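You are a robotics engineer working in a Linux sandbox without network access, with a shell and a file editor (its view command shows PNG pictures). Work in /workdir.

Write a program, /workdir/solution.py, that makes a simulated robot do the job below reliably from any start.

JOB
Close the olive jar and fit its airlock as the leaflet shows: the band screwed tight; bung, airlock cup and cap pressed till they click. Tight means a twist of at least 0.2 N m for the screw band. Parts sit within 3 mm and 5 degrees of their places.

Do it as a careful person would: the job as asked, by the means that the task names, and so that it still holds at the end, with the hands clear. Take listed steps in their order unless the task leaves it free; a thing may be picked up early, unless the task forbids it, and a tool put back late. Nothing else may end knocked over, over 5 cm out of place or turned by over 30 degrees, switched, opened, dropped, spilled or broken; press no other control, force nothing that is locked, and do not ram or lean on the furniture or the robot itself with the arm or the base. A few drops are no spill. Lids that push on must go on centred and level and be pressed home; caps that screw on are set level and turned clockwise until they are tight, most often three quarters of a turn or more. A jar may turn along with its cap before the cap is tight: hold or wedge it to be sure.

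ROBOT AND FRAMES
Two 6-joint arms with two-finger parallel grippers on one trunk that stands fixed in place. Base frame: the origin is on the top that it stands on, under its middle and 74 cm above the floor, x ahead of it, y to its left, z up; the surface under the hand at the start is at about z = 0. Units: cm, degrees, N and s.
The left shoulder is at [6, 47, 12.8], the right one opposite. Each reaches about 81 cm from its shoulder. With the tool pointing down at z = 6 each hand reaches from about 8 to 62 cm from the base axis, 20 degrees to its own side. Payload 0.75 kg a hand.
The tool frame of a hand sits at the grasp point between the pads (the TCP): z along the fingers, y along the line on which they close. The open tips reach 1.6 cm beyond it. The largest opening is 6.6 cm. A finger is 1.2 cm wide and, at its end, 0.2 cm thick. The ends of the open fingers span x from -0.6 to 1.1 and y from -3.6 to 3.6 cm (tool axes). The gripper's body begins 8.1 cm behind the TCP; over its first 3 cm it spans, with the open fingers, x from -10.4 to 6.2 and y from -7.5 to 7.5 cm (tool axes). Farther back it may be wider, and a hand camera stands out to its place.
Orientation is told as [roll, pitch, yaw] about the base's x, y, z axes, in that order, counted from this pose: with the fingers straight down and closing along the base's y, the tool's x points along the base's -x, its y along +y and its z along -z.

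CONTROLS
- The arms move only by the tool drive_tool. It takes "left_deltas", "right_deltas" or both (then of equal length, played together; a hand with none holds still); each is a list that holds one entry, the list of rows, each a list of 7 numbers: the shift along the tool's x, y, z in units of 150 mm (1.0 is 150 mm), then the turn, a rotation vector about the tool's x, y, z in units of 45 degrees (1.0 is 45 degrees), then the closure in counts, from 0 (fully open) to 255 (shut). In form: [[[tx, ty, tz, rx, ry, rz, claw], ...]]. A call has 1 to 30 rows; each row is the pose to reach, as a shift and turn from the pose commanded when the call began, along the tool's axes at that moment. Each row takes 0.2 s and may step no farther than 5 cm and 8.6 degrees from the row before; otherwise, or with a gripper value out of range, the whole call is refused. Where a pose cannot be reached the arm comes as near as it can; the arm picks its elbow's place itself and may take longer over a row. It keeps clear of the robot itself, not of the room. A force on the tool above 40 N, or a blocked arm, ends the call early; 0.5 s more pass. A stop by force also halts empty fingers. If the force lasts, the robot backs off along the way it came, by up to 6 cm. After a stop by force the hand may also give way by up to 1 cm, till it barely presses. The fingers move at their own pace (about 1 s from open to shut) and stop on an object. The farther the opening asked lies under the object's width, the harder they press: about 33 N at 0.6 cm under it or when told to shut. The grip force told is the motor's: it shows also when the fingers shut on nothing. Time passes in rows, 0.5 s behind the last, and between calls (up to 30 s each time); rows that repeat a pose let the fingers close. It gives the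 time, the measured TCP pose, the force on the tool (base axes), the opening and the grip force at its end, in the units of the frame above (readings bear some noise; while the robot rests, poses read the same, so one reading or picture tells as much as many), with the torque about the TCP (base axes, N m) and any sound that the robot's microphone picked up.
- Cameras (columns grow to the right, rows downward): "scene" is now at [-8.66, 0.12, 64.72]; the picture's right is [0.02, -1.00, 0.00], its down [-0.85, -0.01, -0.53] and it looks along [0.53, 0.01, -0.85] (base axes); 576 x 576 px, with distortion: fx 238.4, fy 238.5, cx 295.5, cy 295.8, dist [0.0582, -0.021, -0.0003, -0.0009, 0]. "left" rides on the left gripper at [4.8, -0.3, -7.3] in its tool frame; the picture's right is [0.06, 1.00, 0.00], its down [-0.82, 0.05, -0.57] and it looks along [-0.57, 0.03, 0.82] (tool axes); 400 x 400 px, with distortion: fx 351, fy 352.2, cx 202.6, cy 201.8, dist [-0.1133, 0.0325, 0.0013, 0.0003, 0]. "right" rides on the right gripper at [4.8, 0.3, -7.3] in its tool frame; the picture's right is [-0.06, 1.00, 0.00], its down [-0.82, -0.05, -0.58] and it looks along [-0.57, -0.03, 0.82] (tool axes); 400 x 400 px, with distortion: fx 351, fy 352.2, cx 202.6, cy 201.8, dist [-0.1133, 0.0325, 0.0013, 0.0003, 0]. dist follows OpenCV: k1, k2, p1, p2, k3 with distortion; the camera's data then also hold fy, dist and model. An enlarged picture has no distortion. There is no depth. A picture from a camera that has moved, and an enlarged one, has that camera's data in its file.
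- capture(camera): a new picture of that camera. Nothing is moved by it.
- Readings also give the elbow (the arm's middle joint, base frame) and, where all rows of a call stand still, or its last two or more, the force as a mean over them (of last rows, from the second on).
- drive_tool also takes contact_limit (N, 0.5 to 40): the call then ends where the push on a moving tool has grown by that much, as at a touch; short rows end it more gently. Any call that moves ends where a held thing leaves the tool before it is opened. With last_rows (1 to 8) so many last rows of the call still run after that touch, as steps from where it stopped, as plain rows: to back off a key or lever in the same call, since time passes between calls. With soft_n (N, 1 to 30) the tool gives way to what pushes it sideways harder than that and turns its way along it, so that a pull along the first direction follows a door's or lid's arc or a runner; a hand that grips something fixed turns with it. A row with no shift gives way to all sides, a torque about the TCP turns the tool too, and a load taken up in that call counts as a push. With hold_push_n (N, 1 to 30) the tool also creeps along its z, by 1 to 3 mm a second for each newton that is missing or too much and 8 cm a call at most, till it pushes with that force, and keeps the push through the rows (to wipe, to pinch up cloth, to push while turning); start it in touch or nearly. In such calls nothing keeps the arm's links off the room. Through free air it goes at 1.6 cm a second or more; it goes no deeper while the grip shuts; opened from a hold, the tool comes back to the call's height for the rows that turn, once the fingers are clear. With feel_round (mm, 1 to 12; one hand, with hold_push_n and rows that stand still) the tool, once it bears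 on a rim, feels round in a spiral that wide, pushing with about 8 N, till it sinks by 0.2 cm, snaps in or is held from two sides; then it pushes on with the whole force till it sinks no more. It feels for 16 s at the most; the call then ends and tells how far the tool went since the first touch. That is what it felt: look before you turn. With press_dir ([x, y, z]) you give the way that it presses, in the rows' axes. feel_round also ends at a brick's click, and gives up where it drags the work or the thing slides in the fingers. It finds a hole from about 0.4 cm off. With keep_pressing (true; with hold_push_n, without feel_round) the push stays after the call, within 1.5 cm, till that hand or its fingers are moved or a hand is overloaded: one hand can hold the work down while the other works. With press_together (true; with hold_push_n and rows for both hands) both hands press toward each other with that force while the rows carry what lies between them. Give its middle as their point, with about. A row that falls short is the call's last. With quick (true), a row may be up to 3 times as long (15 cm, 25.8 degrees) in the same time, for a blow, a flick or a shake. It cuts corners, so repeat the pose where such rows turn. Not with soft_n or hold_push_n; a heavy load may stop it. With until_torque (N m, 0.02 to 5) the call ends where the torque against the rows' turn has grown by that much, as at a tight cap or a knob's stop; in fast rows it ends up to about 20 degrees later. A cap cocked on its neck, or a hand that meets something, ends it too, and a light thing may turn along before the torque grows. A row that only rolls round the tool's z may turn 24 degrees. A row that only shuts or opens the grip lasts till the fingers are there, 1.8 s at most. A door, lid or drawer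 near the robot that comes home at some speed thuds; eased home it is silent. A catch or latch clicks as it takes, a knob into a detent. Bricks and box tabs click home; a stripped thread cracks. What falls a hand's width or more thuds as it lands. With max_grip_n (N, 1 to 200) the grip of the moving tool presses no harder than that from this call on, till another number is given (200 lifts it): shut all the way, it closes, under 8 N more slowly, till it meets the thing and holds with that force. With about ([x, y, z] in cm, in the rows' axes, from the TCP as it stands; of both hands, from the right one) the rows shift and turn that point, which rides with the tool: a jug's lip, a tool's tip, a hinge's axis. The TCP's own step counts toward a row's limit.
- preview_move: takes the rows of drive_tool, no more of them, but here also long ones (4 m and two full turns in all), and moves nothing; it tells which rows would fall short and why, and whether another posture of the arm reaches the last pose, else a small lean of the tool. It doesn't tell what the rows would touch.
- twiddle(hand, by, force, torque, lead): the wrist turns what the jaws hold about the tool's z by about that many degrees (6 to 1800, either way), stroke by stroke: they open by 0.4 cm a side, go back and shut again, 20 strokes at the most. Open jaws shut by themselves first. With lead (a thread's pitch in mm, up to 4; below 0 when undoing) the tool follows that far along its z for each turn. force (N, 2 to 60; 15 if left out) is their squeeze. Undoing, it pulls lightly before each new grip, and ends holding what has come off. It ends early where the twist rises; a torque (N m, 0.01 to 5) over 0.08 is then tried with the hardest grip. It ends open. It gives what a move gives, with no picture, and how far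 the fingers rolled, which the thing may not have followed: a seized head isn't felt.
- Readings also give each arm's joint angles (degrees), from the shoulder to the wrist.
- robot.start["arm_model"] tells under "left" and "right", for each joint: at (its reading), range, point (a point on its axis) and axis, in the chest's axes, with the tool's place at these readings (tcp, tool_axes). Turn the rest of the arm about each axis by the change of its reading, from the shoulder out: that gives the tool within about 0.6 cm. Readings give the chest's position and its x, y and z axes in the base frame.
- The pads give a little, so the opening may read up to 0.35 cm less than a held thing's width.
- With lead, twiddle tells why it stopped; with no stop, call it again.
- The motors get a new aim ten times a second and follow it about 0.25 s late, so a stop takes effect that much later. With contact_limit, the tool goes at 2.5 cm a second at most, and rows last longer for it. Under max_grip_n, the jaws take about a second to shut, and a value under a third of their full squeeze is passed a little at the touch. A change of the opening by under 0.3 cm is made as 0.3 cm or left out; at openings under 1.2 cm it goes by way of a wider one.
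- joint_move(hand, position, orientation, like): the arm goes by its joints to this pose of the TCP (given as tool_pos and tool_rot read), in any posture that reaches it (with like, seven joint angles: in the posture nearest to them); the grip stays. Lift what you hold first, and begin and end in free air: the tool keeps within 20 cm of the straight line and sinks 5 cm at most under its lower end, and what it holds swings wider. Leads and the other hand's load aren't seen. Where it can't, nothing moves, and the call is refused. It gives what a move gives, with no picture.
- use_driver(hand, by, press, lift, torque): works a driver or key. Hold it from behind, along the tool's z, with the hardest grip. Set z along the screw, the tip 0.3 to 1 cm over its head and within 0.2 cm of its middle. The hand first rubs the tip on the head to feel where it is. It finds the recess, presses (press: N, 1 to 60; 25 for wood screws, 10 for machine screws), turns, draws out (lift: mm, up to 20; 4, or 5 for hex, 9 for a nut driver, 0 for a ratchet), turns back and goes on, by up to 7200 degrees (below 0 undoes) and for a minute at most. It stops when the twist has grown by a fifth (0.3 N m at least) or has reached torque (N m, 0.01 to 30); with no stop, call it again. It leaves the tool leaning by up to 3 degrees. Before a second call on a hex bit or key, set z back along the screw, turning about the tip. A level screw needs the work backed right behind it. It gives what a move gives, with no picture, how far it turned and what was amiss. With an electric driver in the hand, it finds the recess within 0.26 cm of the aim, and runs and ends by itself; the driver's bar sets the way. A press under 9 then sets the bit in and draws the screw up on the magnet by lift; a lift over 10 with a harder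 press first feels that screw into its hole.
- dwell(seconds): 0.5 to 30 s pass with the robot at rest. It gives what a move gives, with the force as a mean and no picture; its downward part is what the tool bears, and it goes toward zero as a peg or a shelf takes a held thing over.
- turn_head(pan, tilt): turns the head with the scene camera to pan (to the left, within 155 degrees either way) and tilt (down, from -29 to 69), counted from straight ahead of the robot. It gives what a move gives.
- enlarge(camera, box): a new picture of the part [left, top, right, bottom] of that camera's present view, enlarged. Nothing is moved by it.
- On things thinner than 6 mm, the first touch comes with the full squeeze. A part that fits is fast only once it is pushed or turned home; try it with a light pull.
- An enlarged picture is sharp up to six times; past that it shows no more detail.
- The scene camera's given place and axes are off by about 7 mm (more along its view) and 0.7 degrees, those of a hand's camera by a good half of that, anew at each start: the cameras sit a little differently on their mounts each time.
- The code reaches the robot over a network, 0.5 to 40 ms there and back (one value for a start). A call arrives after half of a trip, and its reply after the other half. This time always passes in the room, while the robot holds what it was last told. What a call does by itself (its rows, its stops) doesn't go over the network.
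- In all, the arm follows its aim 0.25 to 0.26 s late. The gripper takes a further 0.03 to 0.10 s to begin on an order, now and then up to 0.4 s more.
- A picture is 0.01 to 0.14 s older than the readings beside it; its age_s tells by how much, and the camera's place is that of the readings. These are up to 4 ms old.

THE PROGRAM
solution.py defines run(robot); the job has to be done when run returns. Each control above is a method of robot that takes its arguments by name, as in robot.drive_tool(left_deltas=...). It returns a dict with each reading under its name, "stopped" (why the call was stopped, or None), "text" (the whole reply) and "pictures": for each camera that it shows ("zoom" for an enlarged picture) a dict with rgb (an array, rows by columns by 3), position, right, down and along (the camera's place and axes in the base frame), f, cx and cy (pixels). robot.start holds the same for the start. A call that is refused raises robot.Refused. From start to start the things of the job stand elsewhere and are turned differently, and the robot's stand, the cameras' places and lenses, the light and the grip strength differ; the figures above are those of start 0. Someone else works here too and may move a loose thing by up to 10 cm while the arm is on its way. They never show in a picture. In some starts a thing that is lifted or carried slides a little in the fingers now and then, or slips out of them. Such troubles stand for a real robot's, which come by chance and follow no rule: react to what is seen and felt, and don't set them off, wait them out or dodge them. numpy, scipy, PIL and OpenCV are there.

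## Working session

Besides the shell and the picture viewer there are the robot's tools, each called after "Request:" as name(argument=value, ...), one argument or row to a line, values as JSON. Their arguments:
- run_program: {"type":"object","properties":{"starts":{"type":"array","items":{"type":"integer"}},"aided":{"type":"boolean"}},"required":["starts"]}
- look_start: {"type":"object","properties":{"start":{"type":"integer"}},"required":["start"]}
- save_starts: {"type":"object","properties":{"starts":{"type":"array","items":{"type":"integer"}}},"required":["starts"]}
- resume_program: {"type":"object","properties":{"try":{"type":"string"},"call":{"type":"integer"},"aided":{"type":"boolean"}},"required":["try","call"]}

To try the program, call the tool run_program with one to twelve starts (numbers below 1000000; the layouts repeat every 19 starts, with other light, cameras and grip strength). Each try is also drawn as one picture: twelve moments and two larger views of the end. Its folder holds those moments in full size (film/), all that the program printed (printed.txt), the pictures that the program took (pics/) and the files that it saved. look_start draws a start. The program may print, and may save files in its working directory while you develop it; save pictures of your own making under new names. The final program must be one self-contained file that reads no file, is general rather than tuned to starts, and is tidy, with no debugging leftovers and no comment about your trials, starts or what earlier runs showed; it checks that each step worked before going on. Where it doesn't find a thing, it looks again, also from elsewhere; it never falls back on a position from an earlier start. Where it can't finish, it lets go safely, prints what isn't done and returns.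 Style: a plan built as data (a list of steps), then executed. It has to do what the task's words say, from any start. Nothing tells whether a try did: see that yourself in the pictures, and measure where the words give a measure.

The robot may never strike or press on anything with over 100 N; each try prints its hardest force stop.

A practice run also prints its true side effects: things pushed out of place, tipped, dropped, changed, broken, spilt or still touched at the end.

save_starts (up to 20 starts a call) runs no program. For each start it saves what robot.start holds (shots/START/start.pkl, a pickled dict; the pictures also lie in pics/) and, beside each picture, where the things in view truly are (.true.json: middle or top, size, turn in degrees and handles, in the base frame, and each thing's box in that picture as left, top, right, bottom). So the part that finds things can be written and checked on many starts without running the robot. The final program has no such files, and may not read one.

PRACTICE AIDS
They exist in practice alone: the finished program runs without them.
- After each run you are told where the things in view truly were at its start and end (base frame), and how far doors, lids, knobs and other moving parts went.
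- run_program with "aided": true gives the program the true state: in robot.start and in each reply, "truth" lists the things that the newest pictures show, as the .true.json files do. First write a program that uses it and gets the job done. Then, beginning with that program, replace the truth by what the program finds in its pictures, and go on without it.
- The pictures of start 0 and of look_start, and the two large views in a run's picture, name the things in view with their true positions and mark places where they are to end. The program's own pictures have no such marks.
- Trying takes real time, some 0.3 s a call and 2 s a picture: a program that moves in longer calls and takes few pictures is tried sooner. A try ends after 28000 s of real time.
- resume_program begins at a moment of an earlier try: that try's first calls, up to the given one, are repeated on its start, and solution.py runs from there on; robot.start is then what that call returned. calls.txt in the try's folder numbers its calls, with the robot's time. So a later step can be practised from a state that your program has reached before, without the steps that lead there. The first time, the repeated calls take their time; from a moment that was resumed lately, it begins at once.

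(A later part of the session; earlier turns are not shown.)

View /workdir/m1.png

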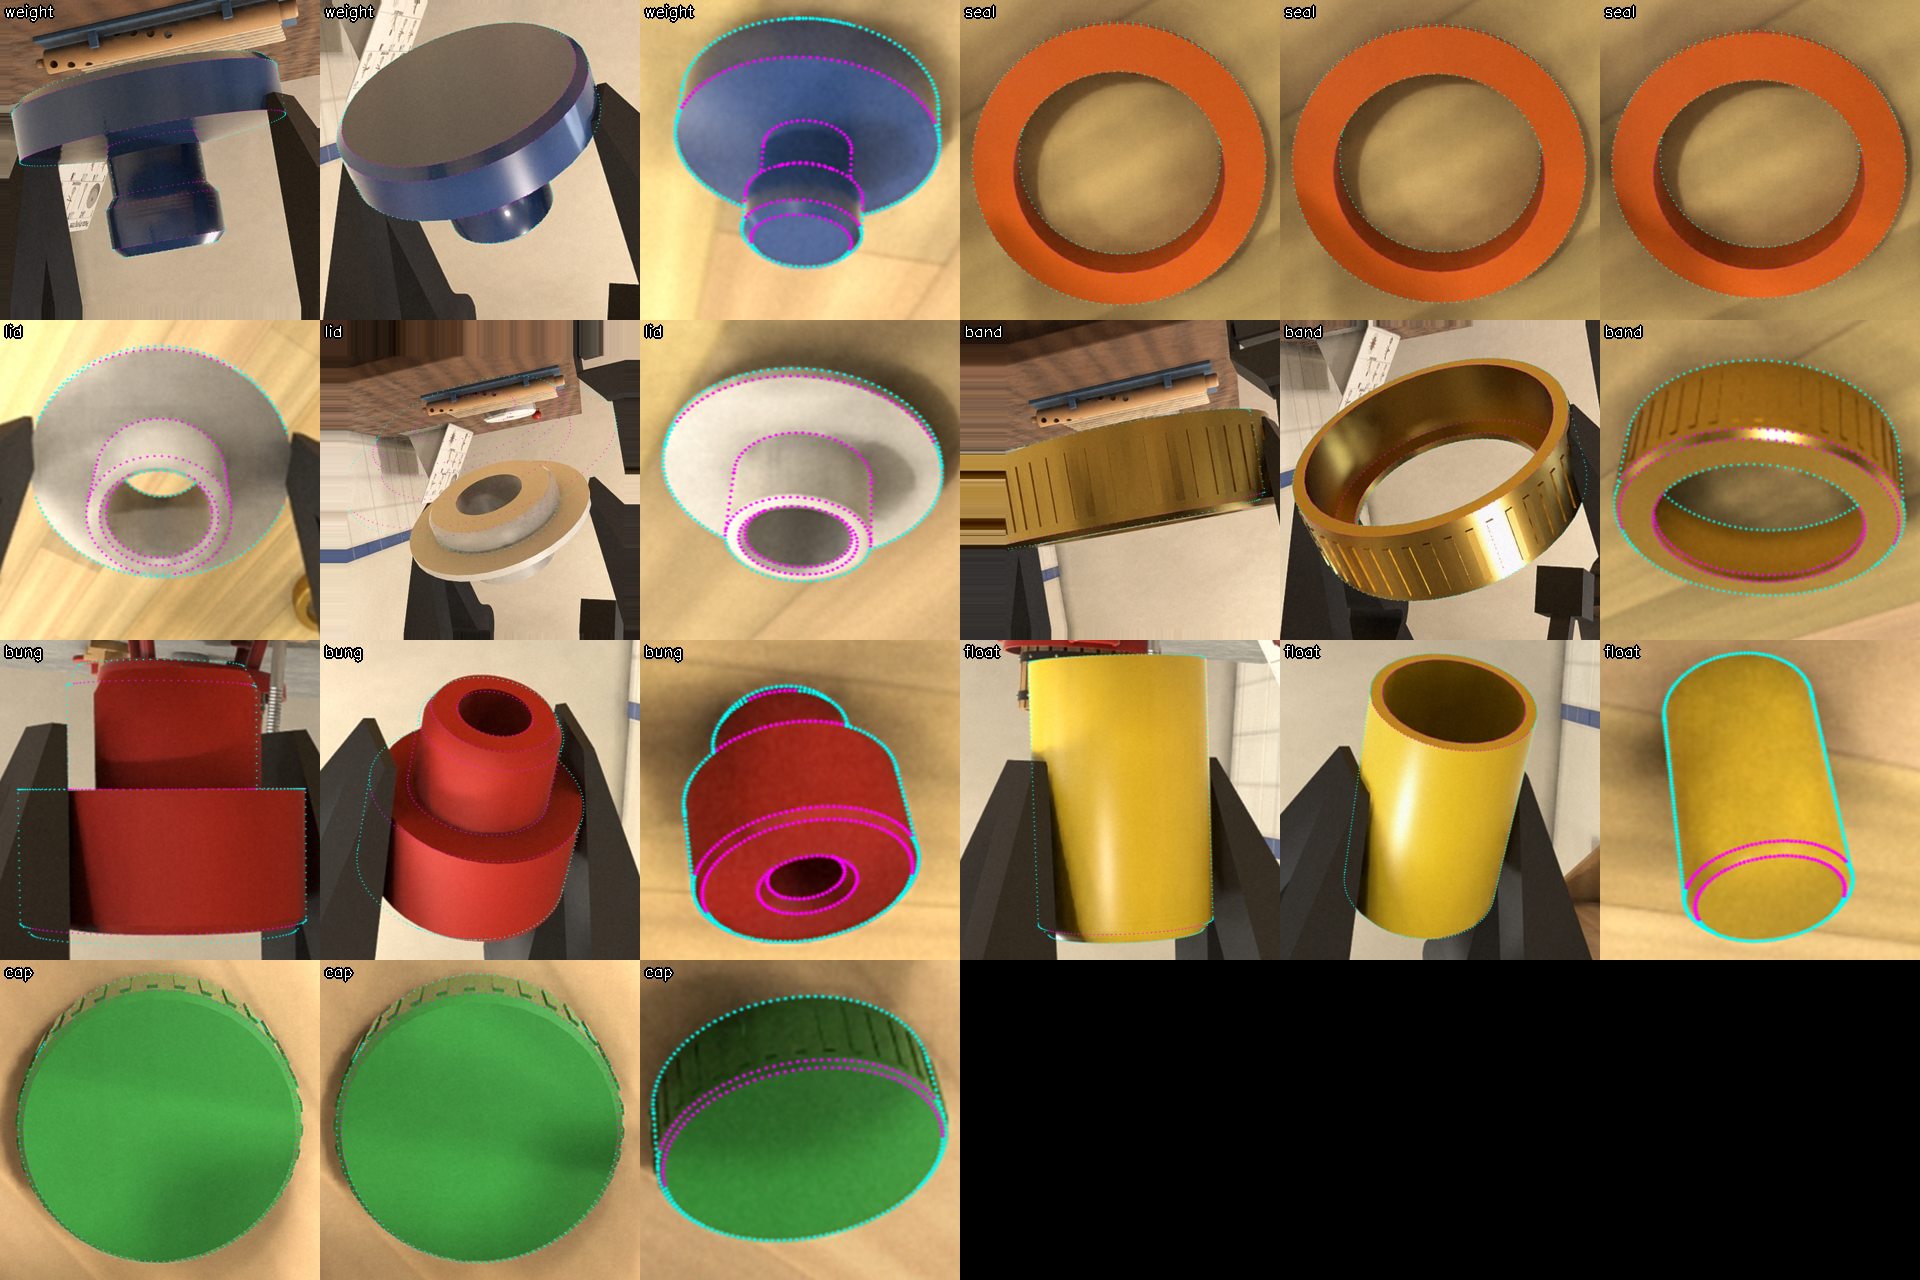

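```bash
cd /workdir; ls -la . src dev; cat src/a_head.py src/b_parts.py src/c_vision.py
```

```text
.:
total 4960
drwxr-xr-x  9 agent agent    4096 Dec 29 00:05 .
drwxr-xr-x 22 root  root     4096 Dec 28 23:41 ..
drwxr-xr-x  2 agent agent    4096 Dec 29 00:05 __pycache__
drwxr-xr-x  2 agent agent    4096 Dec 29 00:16 dev
-rw-r--r--  1 agent agent 2921737 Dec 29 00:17 m1.png
-rw-r--r--  1 agent agent 2082965 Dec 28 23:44 m2.png
drwxr-xr-x  2 agent agent    4096 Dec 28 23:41 pics
drwxr-xr-x  7 agent agent    4096 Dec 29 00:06 runs
drwxr-xr-x 41 agent agent    4096 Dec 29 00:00 shots
-rw-r--r--  1 agent agent   32268 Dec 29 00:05 solution.py
drwxr-xr-x  2 agent agent    4096 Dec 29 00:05 src
drwxr-xr-x  3 agent agent    4096 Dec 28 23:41 start0

dev:
total 84
drwxr-xr-x 2 agent agent 4096 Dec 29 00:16 .
drwxr-xr-x 9 agent agent 4096 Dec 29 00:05 ..
-rw-r--r-- 1 agent agent 1674 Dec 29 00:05 dbg.py
-rw-r--r-- 1 agent agent  872 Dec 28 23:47 e1.py
-rw-r--r-- 1 agent agent 1298 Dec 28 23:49 e2.py
-rw-r--r-- 1 agent agent 1914 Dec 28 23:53 e3.py
-rw-r--r-- 1 agent agent 2414 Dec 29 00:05 e4.py
-rw-r--r-- 1 agent agent 1784 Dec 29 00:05 env.py
-rw-r--r-- 1 agent agent 3671 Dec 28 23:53 lib0.py
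-rwxr-xr-x 1 agent agent  118 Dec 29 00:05 mk.sh
-rw-r--r-- 1 agent agent  643 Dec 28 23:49 mont.py
-rw-r--r-- 1 agent agent 3019 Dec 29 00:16 prof.py
-rw-r--r-- 1 agent agent 1139 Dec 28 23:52 t1.py
-rw-r--r-- 1 agent agent  413 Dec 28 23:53 t2.py
-rw-r--r-- 1 agent agent 1691 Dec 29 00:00 t3.py
-rw-r--r-- 1 agent agent 1508 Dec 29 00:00 t4.py
-rw-r--r-- 1 agent agent  693 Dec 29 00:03 t5.py
-rw-r--r-- 1 agent agent  781 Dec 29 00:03 t6.py
-rw-r--r-- 1 agent agent  660 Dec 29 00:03 t7.py
-rw-r--r-- 1 agent agent  517 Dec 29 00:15 t8.py
-rw-r--r-- 1 agent agent 1032 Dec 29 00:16 t9.py

src:
total 44
drwxr-xr-x 2 agent agent  4096 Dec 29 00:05 .
drwxr-xr-x 9 agent agent  4096 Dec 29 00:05 ..
-rw-r--r-- 1 agent agent  1634 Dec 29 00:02 a_head.py
-rw-r--r-- 1 agent agent  1408 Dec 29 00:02 b_parts.py
-rw-r--r-- 1 agent agent 17175 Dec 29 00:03 c_vision.py
-rw-r--r-- 1 agent agent  7963 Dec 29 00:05 d_arm.py
"""Close the olive jar and fit its airlock, in the order of the leaflet.

Every part is a surface of revolution.  Its pose is found by fitting the edges of its model to a
picture.  The hand's camera sees the held part and its seat at once, so the errors of the arm's
readings drop out of the alignment.  Units: cm, degrees, N.
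"""
from dataclasses import dataclass, field, replace

import cv2
import numpy as np
from scipy.ndimage import map_coordinates
from scipy.spatial.transform import Rotation

UP = np.array([0.0, 0.0, 1.0])


# ---------------------------------------------------------------- geometry

def unit(v):
    v = np.asarray(v, float)
    return v / np.maximum(np.linalg.norm(v, axis=-1, keepdims=True), 1e-12)


def turn(vector):
    """Rotation matrix of a rotation vector in degrees."""
    return Rotation.from_rotvec(np.radians(vector)).as_matrix()


def turn_vector(matrix):
    return np.degrees(Rotation.from_matrix(matrix).as_rotvec())


def swing(a, b):
    """Smallest rotation vector that takes direction a to direction b."""
    normal = np.cross(a, b)
    return unit(normal) * np.degrees(np.arctan2(np.linalg.norm(normal), np.dot(a, b)))


def angle(a, b):
    return float(np.linalg.norm(swing(a, b)))


def heading(degrees):
    return np.array([np.cos(np.radians(degrees)), np.sin(np.radians(degrees)), 0.0])


def bearing(v):
    return float(np.degrees(np.arctan2(v[1], v[0])))


def flat(v):
    return np.asarray(v, float) * (1, 1, 0)


def wrap(degrees):
    return (np.asarray(degrees) + 180.0) % 360.0 - 180.0


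def ramp(x, low, high):
    return np.clip((x - low) / (high - low), 0.0, 1.0)


# ---------------------------------------------------------------- the parts

@dataclass(frozen=True)
class Shape:
    """Closed (radius, height) profile, counter-clockwise, and log colour ratios against the table."""
    profile: tuple
    tint: tuple

    @property
    def radius(self):
        return max(r for r, _ in self.profile)

    @property
    def height(self):
        return max(z for _, z in self.profile)


SHAPES = {
    "jar": Shape(((2.25, 15.0), (2.55, 15.0), (2.55, 16.5), (2.25, 16.5)), (-0.13, 0.28)),
    "weight": Shape(((0, 0), (2.1, 0), (2.1, 0.9), (0.72, 0.9), (0.72, 1.9), (0.9, 1.9), (0.9, 2.6), (0, 2.6)), (-0.45, 0.8)),
    "seal": Shape(((1.9, 0), (2.15, 0), (2.15, 0.55), (2.6, 0.55), (2.6, 0.8), (1.9, 0.8)), (0.6, -0.6)),
    "lid": Shape(((0.95, 0), (1.8, 0), (1.8, 0.5), (2.6, 0.5), (2.6, 0.75), (1.25, 0.75), (1.25, 2.2), (0.95, 2.2)), (-0.13, 0.28)),
    "band": Shape(((2.75, 0), (3.0, 0), (3.0, 1.8), (2.2, 1.8), (2.2, 1.6), (2.75, 1.6)), (0.18, -0.85)),
    "bung": Shape(((0.45, 0), (0.9, 0), (0.9, 1.0), (1.4, 1.0), (1.4, 2.6), (0.45, 2.6)), (1.1, 0.0)),
    "cup": Shape(((0, 0), (0.42, 0), (0.42, 1.8), (1.8, 1.8), (1.8, 7.0), (1.62, 7.0), (1.62, 2.0), (0, 2.0)), (-0.21, 0.35)),
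    "float": Shape(((0, 0), (1.1, 0), (1.1, 3.4), (0, 3.4)), (0.01, -1.0)),
    "cap": Shape(((1.85, 0), (2.1, 0), (2.1, 1.2), (0, 1.2), (0, 1.0), (1.85, 1.0)), (-1.0, -0.45)),
}


# ---------------------------------------------------------------- vision

class View:
    """A picture with its camera; white is the table's log colour ratios as this camera sees them."""

    def __init__(self, picture, white=(0.18, -0.38), shift=0.0):
        self.rgb = np.asarray(picture["rgb"])
        self.eye = np.array(picture["position"], float) + shift
        u, _, v = np.linalg.svd(np.column_stack([picture[k] for k in ("right", "down", "along")]))
        self.axes = u @ v
        self.focal = np.array([picture["f"], picture.get("fy", picture["f"])], float)
        self.centre = np.array([picture["cx"], picture["cy"]], float)
        self.lens = np.array(picture.get("dist", np.zeros(5)), float)
        self.size = np.array(self.rgb.shape[1::-1])
        self.white = np.array(white)
        self.fingers = []

    def project(self, points):
        local = (np.asarray(points, float) - self.eye) @ self.axes
        xy = local[..., :2] / np.maximum(local[..., 2:], 0.1)
        x, y = xy[..., 0], xy[..., 1]
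        k1, k2, p1, p2, _ = self.lens
        r2 = np.minimum(x * x + y * y, 3.0)
        gain = 1 + k1 * r2 + k2 * r2 * r2
        bent = np.stack([x * gain + 2 * p1 * x * y + p2 * (r2 + 2 * x * x),
                         y * gain + 2 * p2 * x * y + p1 * (r2 + 2 * y * y)], -1)
        return bent * self.focal + self.centre

    def rays(self, pixels):
        xy = (np.asarray(pixels, float).reshape(-1, 1, 2) - self.centre) / self.focal
        xy = cv2.undistortPoints(xy, np.eye(3), self.lens).reshape(-1, 2)
        return unit(np.column_stack([xy, np.ones(len(xy))]) @ self.axes.T)

    def on_level(self, pixels, height):
        rays = self.rays(pixels)
        return self.eye + rays * ((height - self.eye[2]) / np.minimum(rays[:, 2:], -1e-3))

    def scale(self, point):
        """Pixels to the cm at a point."""
        return self.focal[0] / max((point - self.eye) @ self.axes[:, 2], 0.1)

    def inside(self, pixels, margin=0.0):
        return np.all((pixels >= margin) & (pixels <= self.size - 1 - margin), axis=-1)

    def logs(self, blur):
        return np.log(cv2.GaussianBlur(self.rgb.astype(np.float32), (0, 0), blur) + 6.0)

    def likeness(self, logs, tint):
        """How much each pixel looks like a tint (None: like the black fingers), from 0 to 1."""
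        if tint is None:
            return 1.0 - ramp(logs.max(-1), 4.45, 5.0)
        chroma = logs[..., ::2] - logs[..., 1:2] - self.white
        strength = np.hypot(*tint)
        way = np.array(tint) / strength
        along, across = chroma @ way / strength, chroma @ (way[1], -way[0])
        width = 0.06 + 0.2 * strength * np.maximum(along, 1.0)
        return (ramp(along, 0.25, 0.6) * (1 - ramp(along, 2.0, 2.6)) * np.exp(-(across / width) ** 4 / 2)
                * ramp(logs.max(-1), 3.3, 3.8))

    def behind_fingers(self, points):
        hidden = np.zeros(len(points), bool)
        for normal, offset, outline in self.fingers:
            pixels = self.project(points)
            covered = [cv2.pointPolygonTest(outline, (float(u), float(v)), True) > -4 for u, v in pixels]
            hidden |= np.array(covered, bool) & (points @ normal > offset)
        return hidden


@dataclass
class Edges:
    """Samples along a model's visible edges; side tells on which side of the picture's normal a tint lies."""
    points: np.ndarray
    tangents: np.ndarray
    tints: list
    side: np.ndarray

    def keep(self, mask):
        return Edges(self.points[mask], self.tangents[mask], self.tints, self.side[:, mask])

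    def in_picture(self, view):
        pixels = view.project(self.points)
        along = unit(view.project(self.points + 0.01 * self.tangents) - pixels)
        return pixels, np.column_stack([along[:, 1], -along[:, 0]])


@dataclass
class Body:
    """Parts stacked on one axis, as (name, height of its foot), and where they stand."""
    parts: tuple
    pos: np.ndarray
    axis: np.ndarray = field(default_factory=UP.copy)
    support: float = 0.0

    def at(self, height):
        return self.pos + height * self.axis

    @property
    def span(self):
        heights = [z + foot for name, foot in self.parts for _, z in SHAPES[name].profile]
        return min(heights), max(heights)

    @property
    def middle(self):
        return self.at(np.mean(self.span))

    @property
    def radius(self):
        return max(SHAPES[name].radius for name, _ in self.parts)

    def frame(self):
        return turn(swing(UP, self.axis)) if self.axis[2] > -0.999 else np.diag([1.0, -1.0, -1.0])

    def moved(self, shift=0.0, rotation=np.eye(3), about=None):
        about = self.middle if about is None else about
        return replace(self, pos=about + rotation @ (self.pos - about) + shift, axis=rotation @ self.axis)

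    def hull(self):
        ring = np.array([heading(a) for a in range(0, 360, 30)]) @ self.frame().T * self.radius
        return np.vstack([ring + self.at(z) for z in self.span])

    def faces(self):
        """Rows of r, z, dr, dz and the part's number, one for each cone or ring of the surface."""
        rows = []
        for number, (name, foot) in enumerate(self.parts):
            corners = np.array(SHAPES[name].profile, float) + (0, foot)
            steps = np.roll(corners, -1, 0) - corners
            rows += [(*c, *s, number) for c, s in zip(corners, steps) if c[0] + abs(s[0]) > 0]
        return np.array(rows)

    def cast(self, eye, rays):
        """Distance to the first hit of each ray, and the number of the part hit (-1: none)."""
        frame = self.frame()
        o, d = (eye - self.pos) @ frame, rays @ frame
        r, z, dr, dz, number = self.faces().T
        dx, dy, dh = d[:, :1], d[:, 1:2], d[:, 2:]
        level = np.abs(dz) < 1e-6
        slope = dr / np.where(level, 1.0, dz)
        r0, r1 = r + slope * (o[2] - z), slope * dh
        a, b, c = dx * dx + dy * dy - r1 * r1, o[0] * dx + o[1] * dy - r0 * r1, o[0] ** 2 + o[1] ** 2 - r0 * r0
        with np.errstate(all="ignore"):
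            root = np.sqrt(b * b - a * c)
            t = np.where(level, (z - o[2]) / dh, np.array([(-b - root) / a, (-b + root) / a]))
            share = np.where(level, (np.hypot(o[0] + t * dx, o[1] + t * dy) - r) / dr, (o[2] + t * dh - z) / dz)
            t = np.where((share >= 0) & (share <= 1) & (t > 0), t, np.inf).min(0)
        nearest = t.min(1)
        return nearest, np.where(np.isfinite(nearest), number[t.argmin(1)], -1)

    def edges(self, view, others=()):
        """Creases and contours that the view shows."""
        frame, scale = self.frame(), view.scale(self.middle)
        eye = (view.eye - self.pos) @ frame
        pitch = max(0.05 * self.radius, 1.5 / scale)
        points, tangents = [], []
        faces = self.faces()
        for r, z, dr, dz, _ in faces:
            if r > 0:
                a = np.linspace(0, 2 * np.pi, int(2 * np.pi * r / pitch) + 6, endpoint=False)
                points.append(np.column_stack([r * np.cos(a), r * np.sin(a), np.full(len(a), z)]))
                tangents.append(np.column_stack([-np.sin(a), np.cos(a), 0 * a]))
            cosine = (r + dr / dz * (eye[2] - z)) / max(np.hypot(*eye[:2]), 1e-6) if abs(dz) > 1e-6 else 2.0
            count = int(np.hypot(dr, dz) / pitch)
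            if abs(cosine) < 1 and count:
                share = (np.arange(count)[:, None] + 0.5) / count
                for sign in (1, -1):
                    out = heading(bearing(eye) + sign * np.degrees(np.arccos(cosine)))
                    points.append((r + share * dr) * out + (z + share * dz) * UP)
                    tangents.append(np.tile(unit(dr * out + dz * UP), (count, 1)))
        points, tangents = np.vstack(points) @ frame.T + self.pos, np.vstack(tangents) @ frame.T
        distance = np.linalg.norm(points - view.eye, axis=1)
        across = unit(np.cross(tangents, points - view.eye)) * 0.004
        seen = np.maximum(*(self.cast(view.eye, unit(points + s * across - view.eye))[0] for s in (1, -1)))
        keep = (seen > distance - 0.05) & view.inside(view.project(points), 3)
        points, tangents, across, distance = points[keep], tangents[keep], across[keep] * 15, distance[keep]
        keep = ~view.behind_fingers(points)
        for other in others:
            for s in (1, -1):
                keep &= other.cast(view.eye, unit(points + s * across - view.eye))[0] > distance
        edges = Edges(points[keep], tangents[keep], [SHAPES[name].tint for name, _ in self.parts],
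                      np.zeros((len(self.parts), keep.sum())))
        if keep.any():
            pixels, normals = edges.in_picture(view)
            for s in (1, -1):
                hit = self.cast(view.eye, view.rays(pixels + s * normals * 0.05 * scale))[1]
                edges.side += s * (hit == np.arange(len(self.parts))[:, None])
        return edges


@dataclass
class Fingers:
    """The outline of the two open finger ends, as a model to be fitted like a body."""
    pos: np.ndarray
    axes: np.ndarray
    opening: float
    support: float = 0.0
    radius: float = 1.5

    @property
    def middle(self):
        return self.pos + FINGER_TIP * self.axes[:, 2]

    def moved(self, shift=0.0, rotation=np.eye(3)):
        return replace(self, pos=self.middle + rotation @ (self.pos - self.middle) + shift, axes=rotation @ self.axes)

    def corner(self, side, x, outer, back):
        """A point on a finger's long edge, so far back from the tip."""
        y = self.opening / 2 + outer * (0.2 + 0.27 * back)
        return self.pos + self.axes @ (x * (0.5 + 0.21 * back), side * y, FINGER_TIP - back)

    def edges(self, view, others=()):
        points, tangents = [], []
        for side in (1, -1):
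            chain = [self.corner(side, *c) for c in ((1, 1, 2), (1, 1, 0), (1, 0, 0), (-1, 0, 0), (-1, 0, 2.5))]
            for a, b in zip(chain, chain[1:]):
                count = int(np.linalg.norm(b - a) / 0.06)
                points.append(a + (b - a) * (np.arange(count)[:, None] + 0.5) / count)
                tangents.append(np.tile(side * unit(b - a), (count, 1)))
        edges = Edges(np.vstack(points), np.vstack(tangents), [None], np.ones((1, sum(map(len, points)))))
        return edges.keep(view.inside(view.project(edges.points), 3))

    def shadows(self, view):
        """For each finger: the half space behind its inner face, and its outline in the view."""
        result = []
        for side in (1, -1):
            corners = [self.corner(side, x, outer, back) for x in (1, -1) for outer in (0, 1) for back in (0, 5)]
            normal = side * self.axes[:, 1]
            outline = cv2.convexHull(view.project(np.array(corners)).astype(np.float32))
            result.append((normal, self.pos @ normal + self.opening / 2 - 0.1, outline))
        return result


FINGER_TIP = 1.6


def search(view, model, reach, depth, others=()):
    """Slide the model across the view and along its ray to where tints and edges agree best."""
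    shrink = min(1.0, 22.0 / (view.scale(model.middle) * min(model.radius, 2.0)))
    logs = cv2.resize(view.logs(0.5 / shrink), None, fx=shrink, fy=shrink, interpolation=cv2.INTER_LINEAR)
    span = int(reach * view.scale(model.middle) * shrink) + 2
    pad = span + 3

    def padded(image):
        return np.pad(image.astype(np.float32), pad)

    gx, gy = (cv2.Sobel(logs, cv2.CV_32F, *order, scale=0.25) for order in ((1, 0), (0, 1)))
    ways = np.arange(8) * np.pi / 8
    slopes = [padded(np.tanh(np.linalg.norm(gx * np.cos(a) + gy * np.sin(a), axis=2) / 0.25)
                     - 0.7 * np.tanh(np.linalg.norm(gy * np.cos(a) - gx * np.sin(a), axis=2) / 0.25)) for a in ways]
    edges = model.edges(view, others)
    if len(edges.points) < 10:
        return model
    tints = [padded(view.likeness(logs, tint)) for tint in edges.tints]
    ray = model.middle - view.eye
    offsets = np.hypot(*np.mgrid[-span:span + 1, -span:span + 1]) / span
    best, found = -np.inf, model
    count = int(depth / np.linalg.norm(ray) / 0.03) + 1
    for farther in np.linspace(-depth, depth, 2 * count + 1):
        trial = replace(edges, points=edges.points + farther * unit(ray))
        pixels, normals = trial.in_picture(view)
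        pixels = np.clip((pixels + 0.5) * shrink - 0.5, -1, np.array(logs.shape[1::-1])) + pad - span
        way = np.round(np.arctan2(normals[:, 1], normals[:, 0]) / np.pi * 8).astype(int) % 8
        score = np.zeros(offsets.shape, np.float32)

        def window(image, pixel):
            u, v = np.clip(np.round(pixel).astype(int), 0, np.array(image.shape[::-1]) - 2 * span - 1)
            return image[v:v + 2 * span + 1, u:u + 2 * span + 1]

        for i, pixel in enumerate(pixels):
            score += 0.6 * window(slopes[way[i]], pixel)
            for tint, side in zip(tints, edges.side[:, i]):
                if side:
                    step = 1.5 * side * normals[i]
                    score += window(tint, pixel + step) - window(tint, pixel - step)
        score = score / len(pixels) - 0.04 * (offsets ** 2 + (farther / max(depth, 1e-6)) ** 2)
        v, u = np.unravel_index(score.argmax(), score.shape)
        if score[v, u] > best:
            best = score[v, u]
            pixel = view.project(model.middle) + np.array([u - span, v - span]) / shrink
            found = model.moved(view.eye + view.rays(pixel)[0] * (np.linalg.norm(ray) + farther) - model.middle)
    return found


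def nearest_edges(view, logs, edges, width):
    """For each sample: the offset along its normal to the best edge, and how far to trust it."""
    pixels, normals = edges.in_picture(view)
    steps = np.arange(-2 * width - 2.5, 2 * width + 2.6, 0.5)
    grid = pixels[:, None] + steps[:, None] * normals[:, None]
    strip = np.stack([map_coordinates(logs[..., c], (grid[..., 1], grid[..., 0]), order=1, mode="nearest")
                      for c in range(3)], -1)
    contrast = np.linalg.norm(strip[:, 4:] - strip[:, :-4], axis=2)
    slope = np.linalg.norm(np.exp(strip[:, 4:]) - np.exp(strip[:, :-4]), axis=2)
    strength = contrast / (contrast + 0.15)
    for tint, side in zip(edges.tints, edges.side):
        like = view.likeness(strip, tint)
        like = np.pad(like, ((0, 0), (4, 4)), mode="edge")
        strength += 0.7 * np.maximum(side[:, None] * (like[:, 12:] - like[:, :-12]), 0) * ramp(contrast, 0.03, 0.1)
    peak = np.zeros_like(slope, bool)
    peak[:, 1:-1] = (slope[:, 1:-1] >= slope[:, :-2]) & (slope[:, 1:-1] > slope[:, 2:])
    steps = steps[2:-2]
    merit = peak * strength * np.exp(-0.5 * (steps / width) ** 2)
    rows, best = np.arange(len(pixels)), np.clip(merit.argmax(1), 1, len(steps) - 2)
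    before, here, after = (slope[rows, best + k] for k in (-1, 0, 1))
    offset = steps[best] + np.clip(0.25 * (before - after) / np.minimum(before - 2 * here + after, -1e-9), -0.5, 0.5)
    return offset, np.minimum(strength[rows, best], 1.0) * peak[rows, best] * ramp(contrast[rows, best], 0.03, 0.08)


def refine(view, model, lean, others=(), spread=1.0):
    """Fit the model's place, and its axis within about lean degrees, to the picture's edges."""
    fine = np.clip(view.scale(model.middle) / 45.0, 0.7, 1.6)
    coarse = max(view.scale(model.middle) * min(model.radius, 2.0) / 14.0, 1.5 * fine)
    prior = np.diag(np.r_[[spread ** -2] * 3, [max(lean, 1e-3) ** -2] * 3])
    total, logs = np.zeros(6), view.logs(0.8 * fine)
    for width in np.r_[np.geomspace(coarse, 1.2 * fine, 7), [1.2 * fine] * 2]:
        edges = model.edges(view, others)
        if len(edges.points) < 10:
            return replace(model, support=0.0)
        offset, trust = nearest_edges(view, logs, edges, width)
        pixels, normals = edges.in_picture(view)
        pull = np.column_stack([((view.project(edges.points + 0.01 * e) - pixels) * normals).sum(1) / 0.01
                                for e in np.eye(3)])
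        jacobian = np.column_stack([pull, np.radians(np.cross(edges.points - model.middle, pull))])
        step = np.zeros(6)
        for _ in range(5):
            weight = trust / (1 + ((offset - jacobian @ step) / (0.6 * width)) ** 2) / (2 * fine) ** 2
            step = np.linalg.solve(jacobian.T * weight @ jacobian + prior, jacobian.T * weight @ offset - prior @ total)
        total += step
        model = model.moved(step[:3], turn(step[3:]))
    outline = np.abs(edges.side).max(0) > 0
    hits = ramp(trust, 0.2, 0.6) * (np.abs(offset) < 1.5 * fine)
    return replace(model, support=float(hits[outline].mean()) if outline.any() else 0.0)


def fit(view, model, reach, depth, lean, others=()):
    return refine(view, search(view, model, reach, depth, others), lean, others)


def table_white(view):
    """Log colour ratios of the wooden top, which fills most of the bright part of the view."""
    logs = view.logs(1.5)[::4, ::4].reshape(-1, 3)
    grid = np.stack(np.meshgrid(*(np.arange(0, n, 4) for n in view.size)), -1).reshape(-1, 2)
    spots = view.on_level(grid, 0.0)
    top = (spots[:, 0] > 0) & (spots[:, 0] < 55) & (np.abs(spots[:, 1]) < 50) & (logs[:, 0] > 4.6)
    chroma = logs[:, ::2] - logs[:, 1:2]
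    top &= chroma[:, 1] < -0.2
    return np.median(chroma[top], axis=0) if top.sum() > 200 else view.white
```

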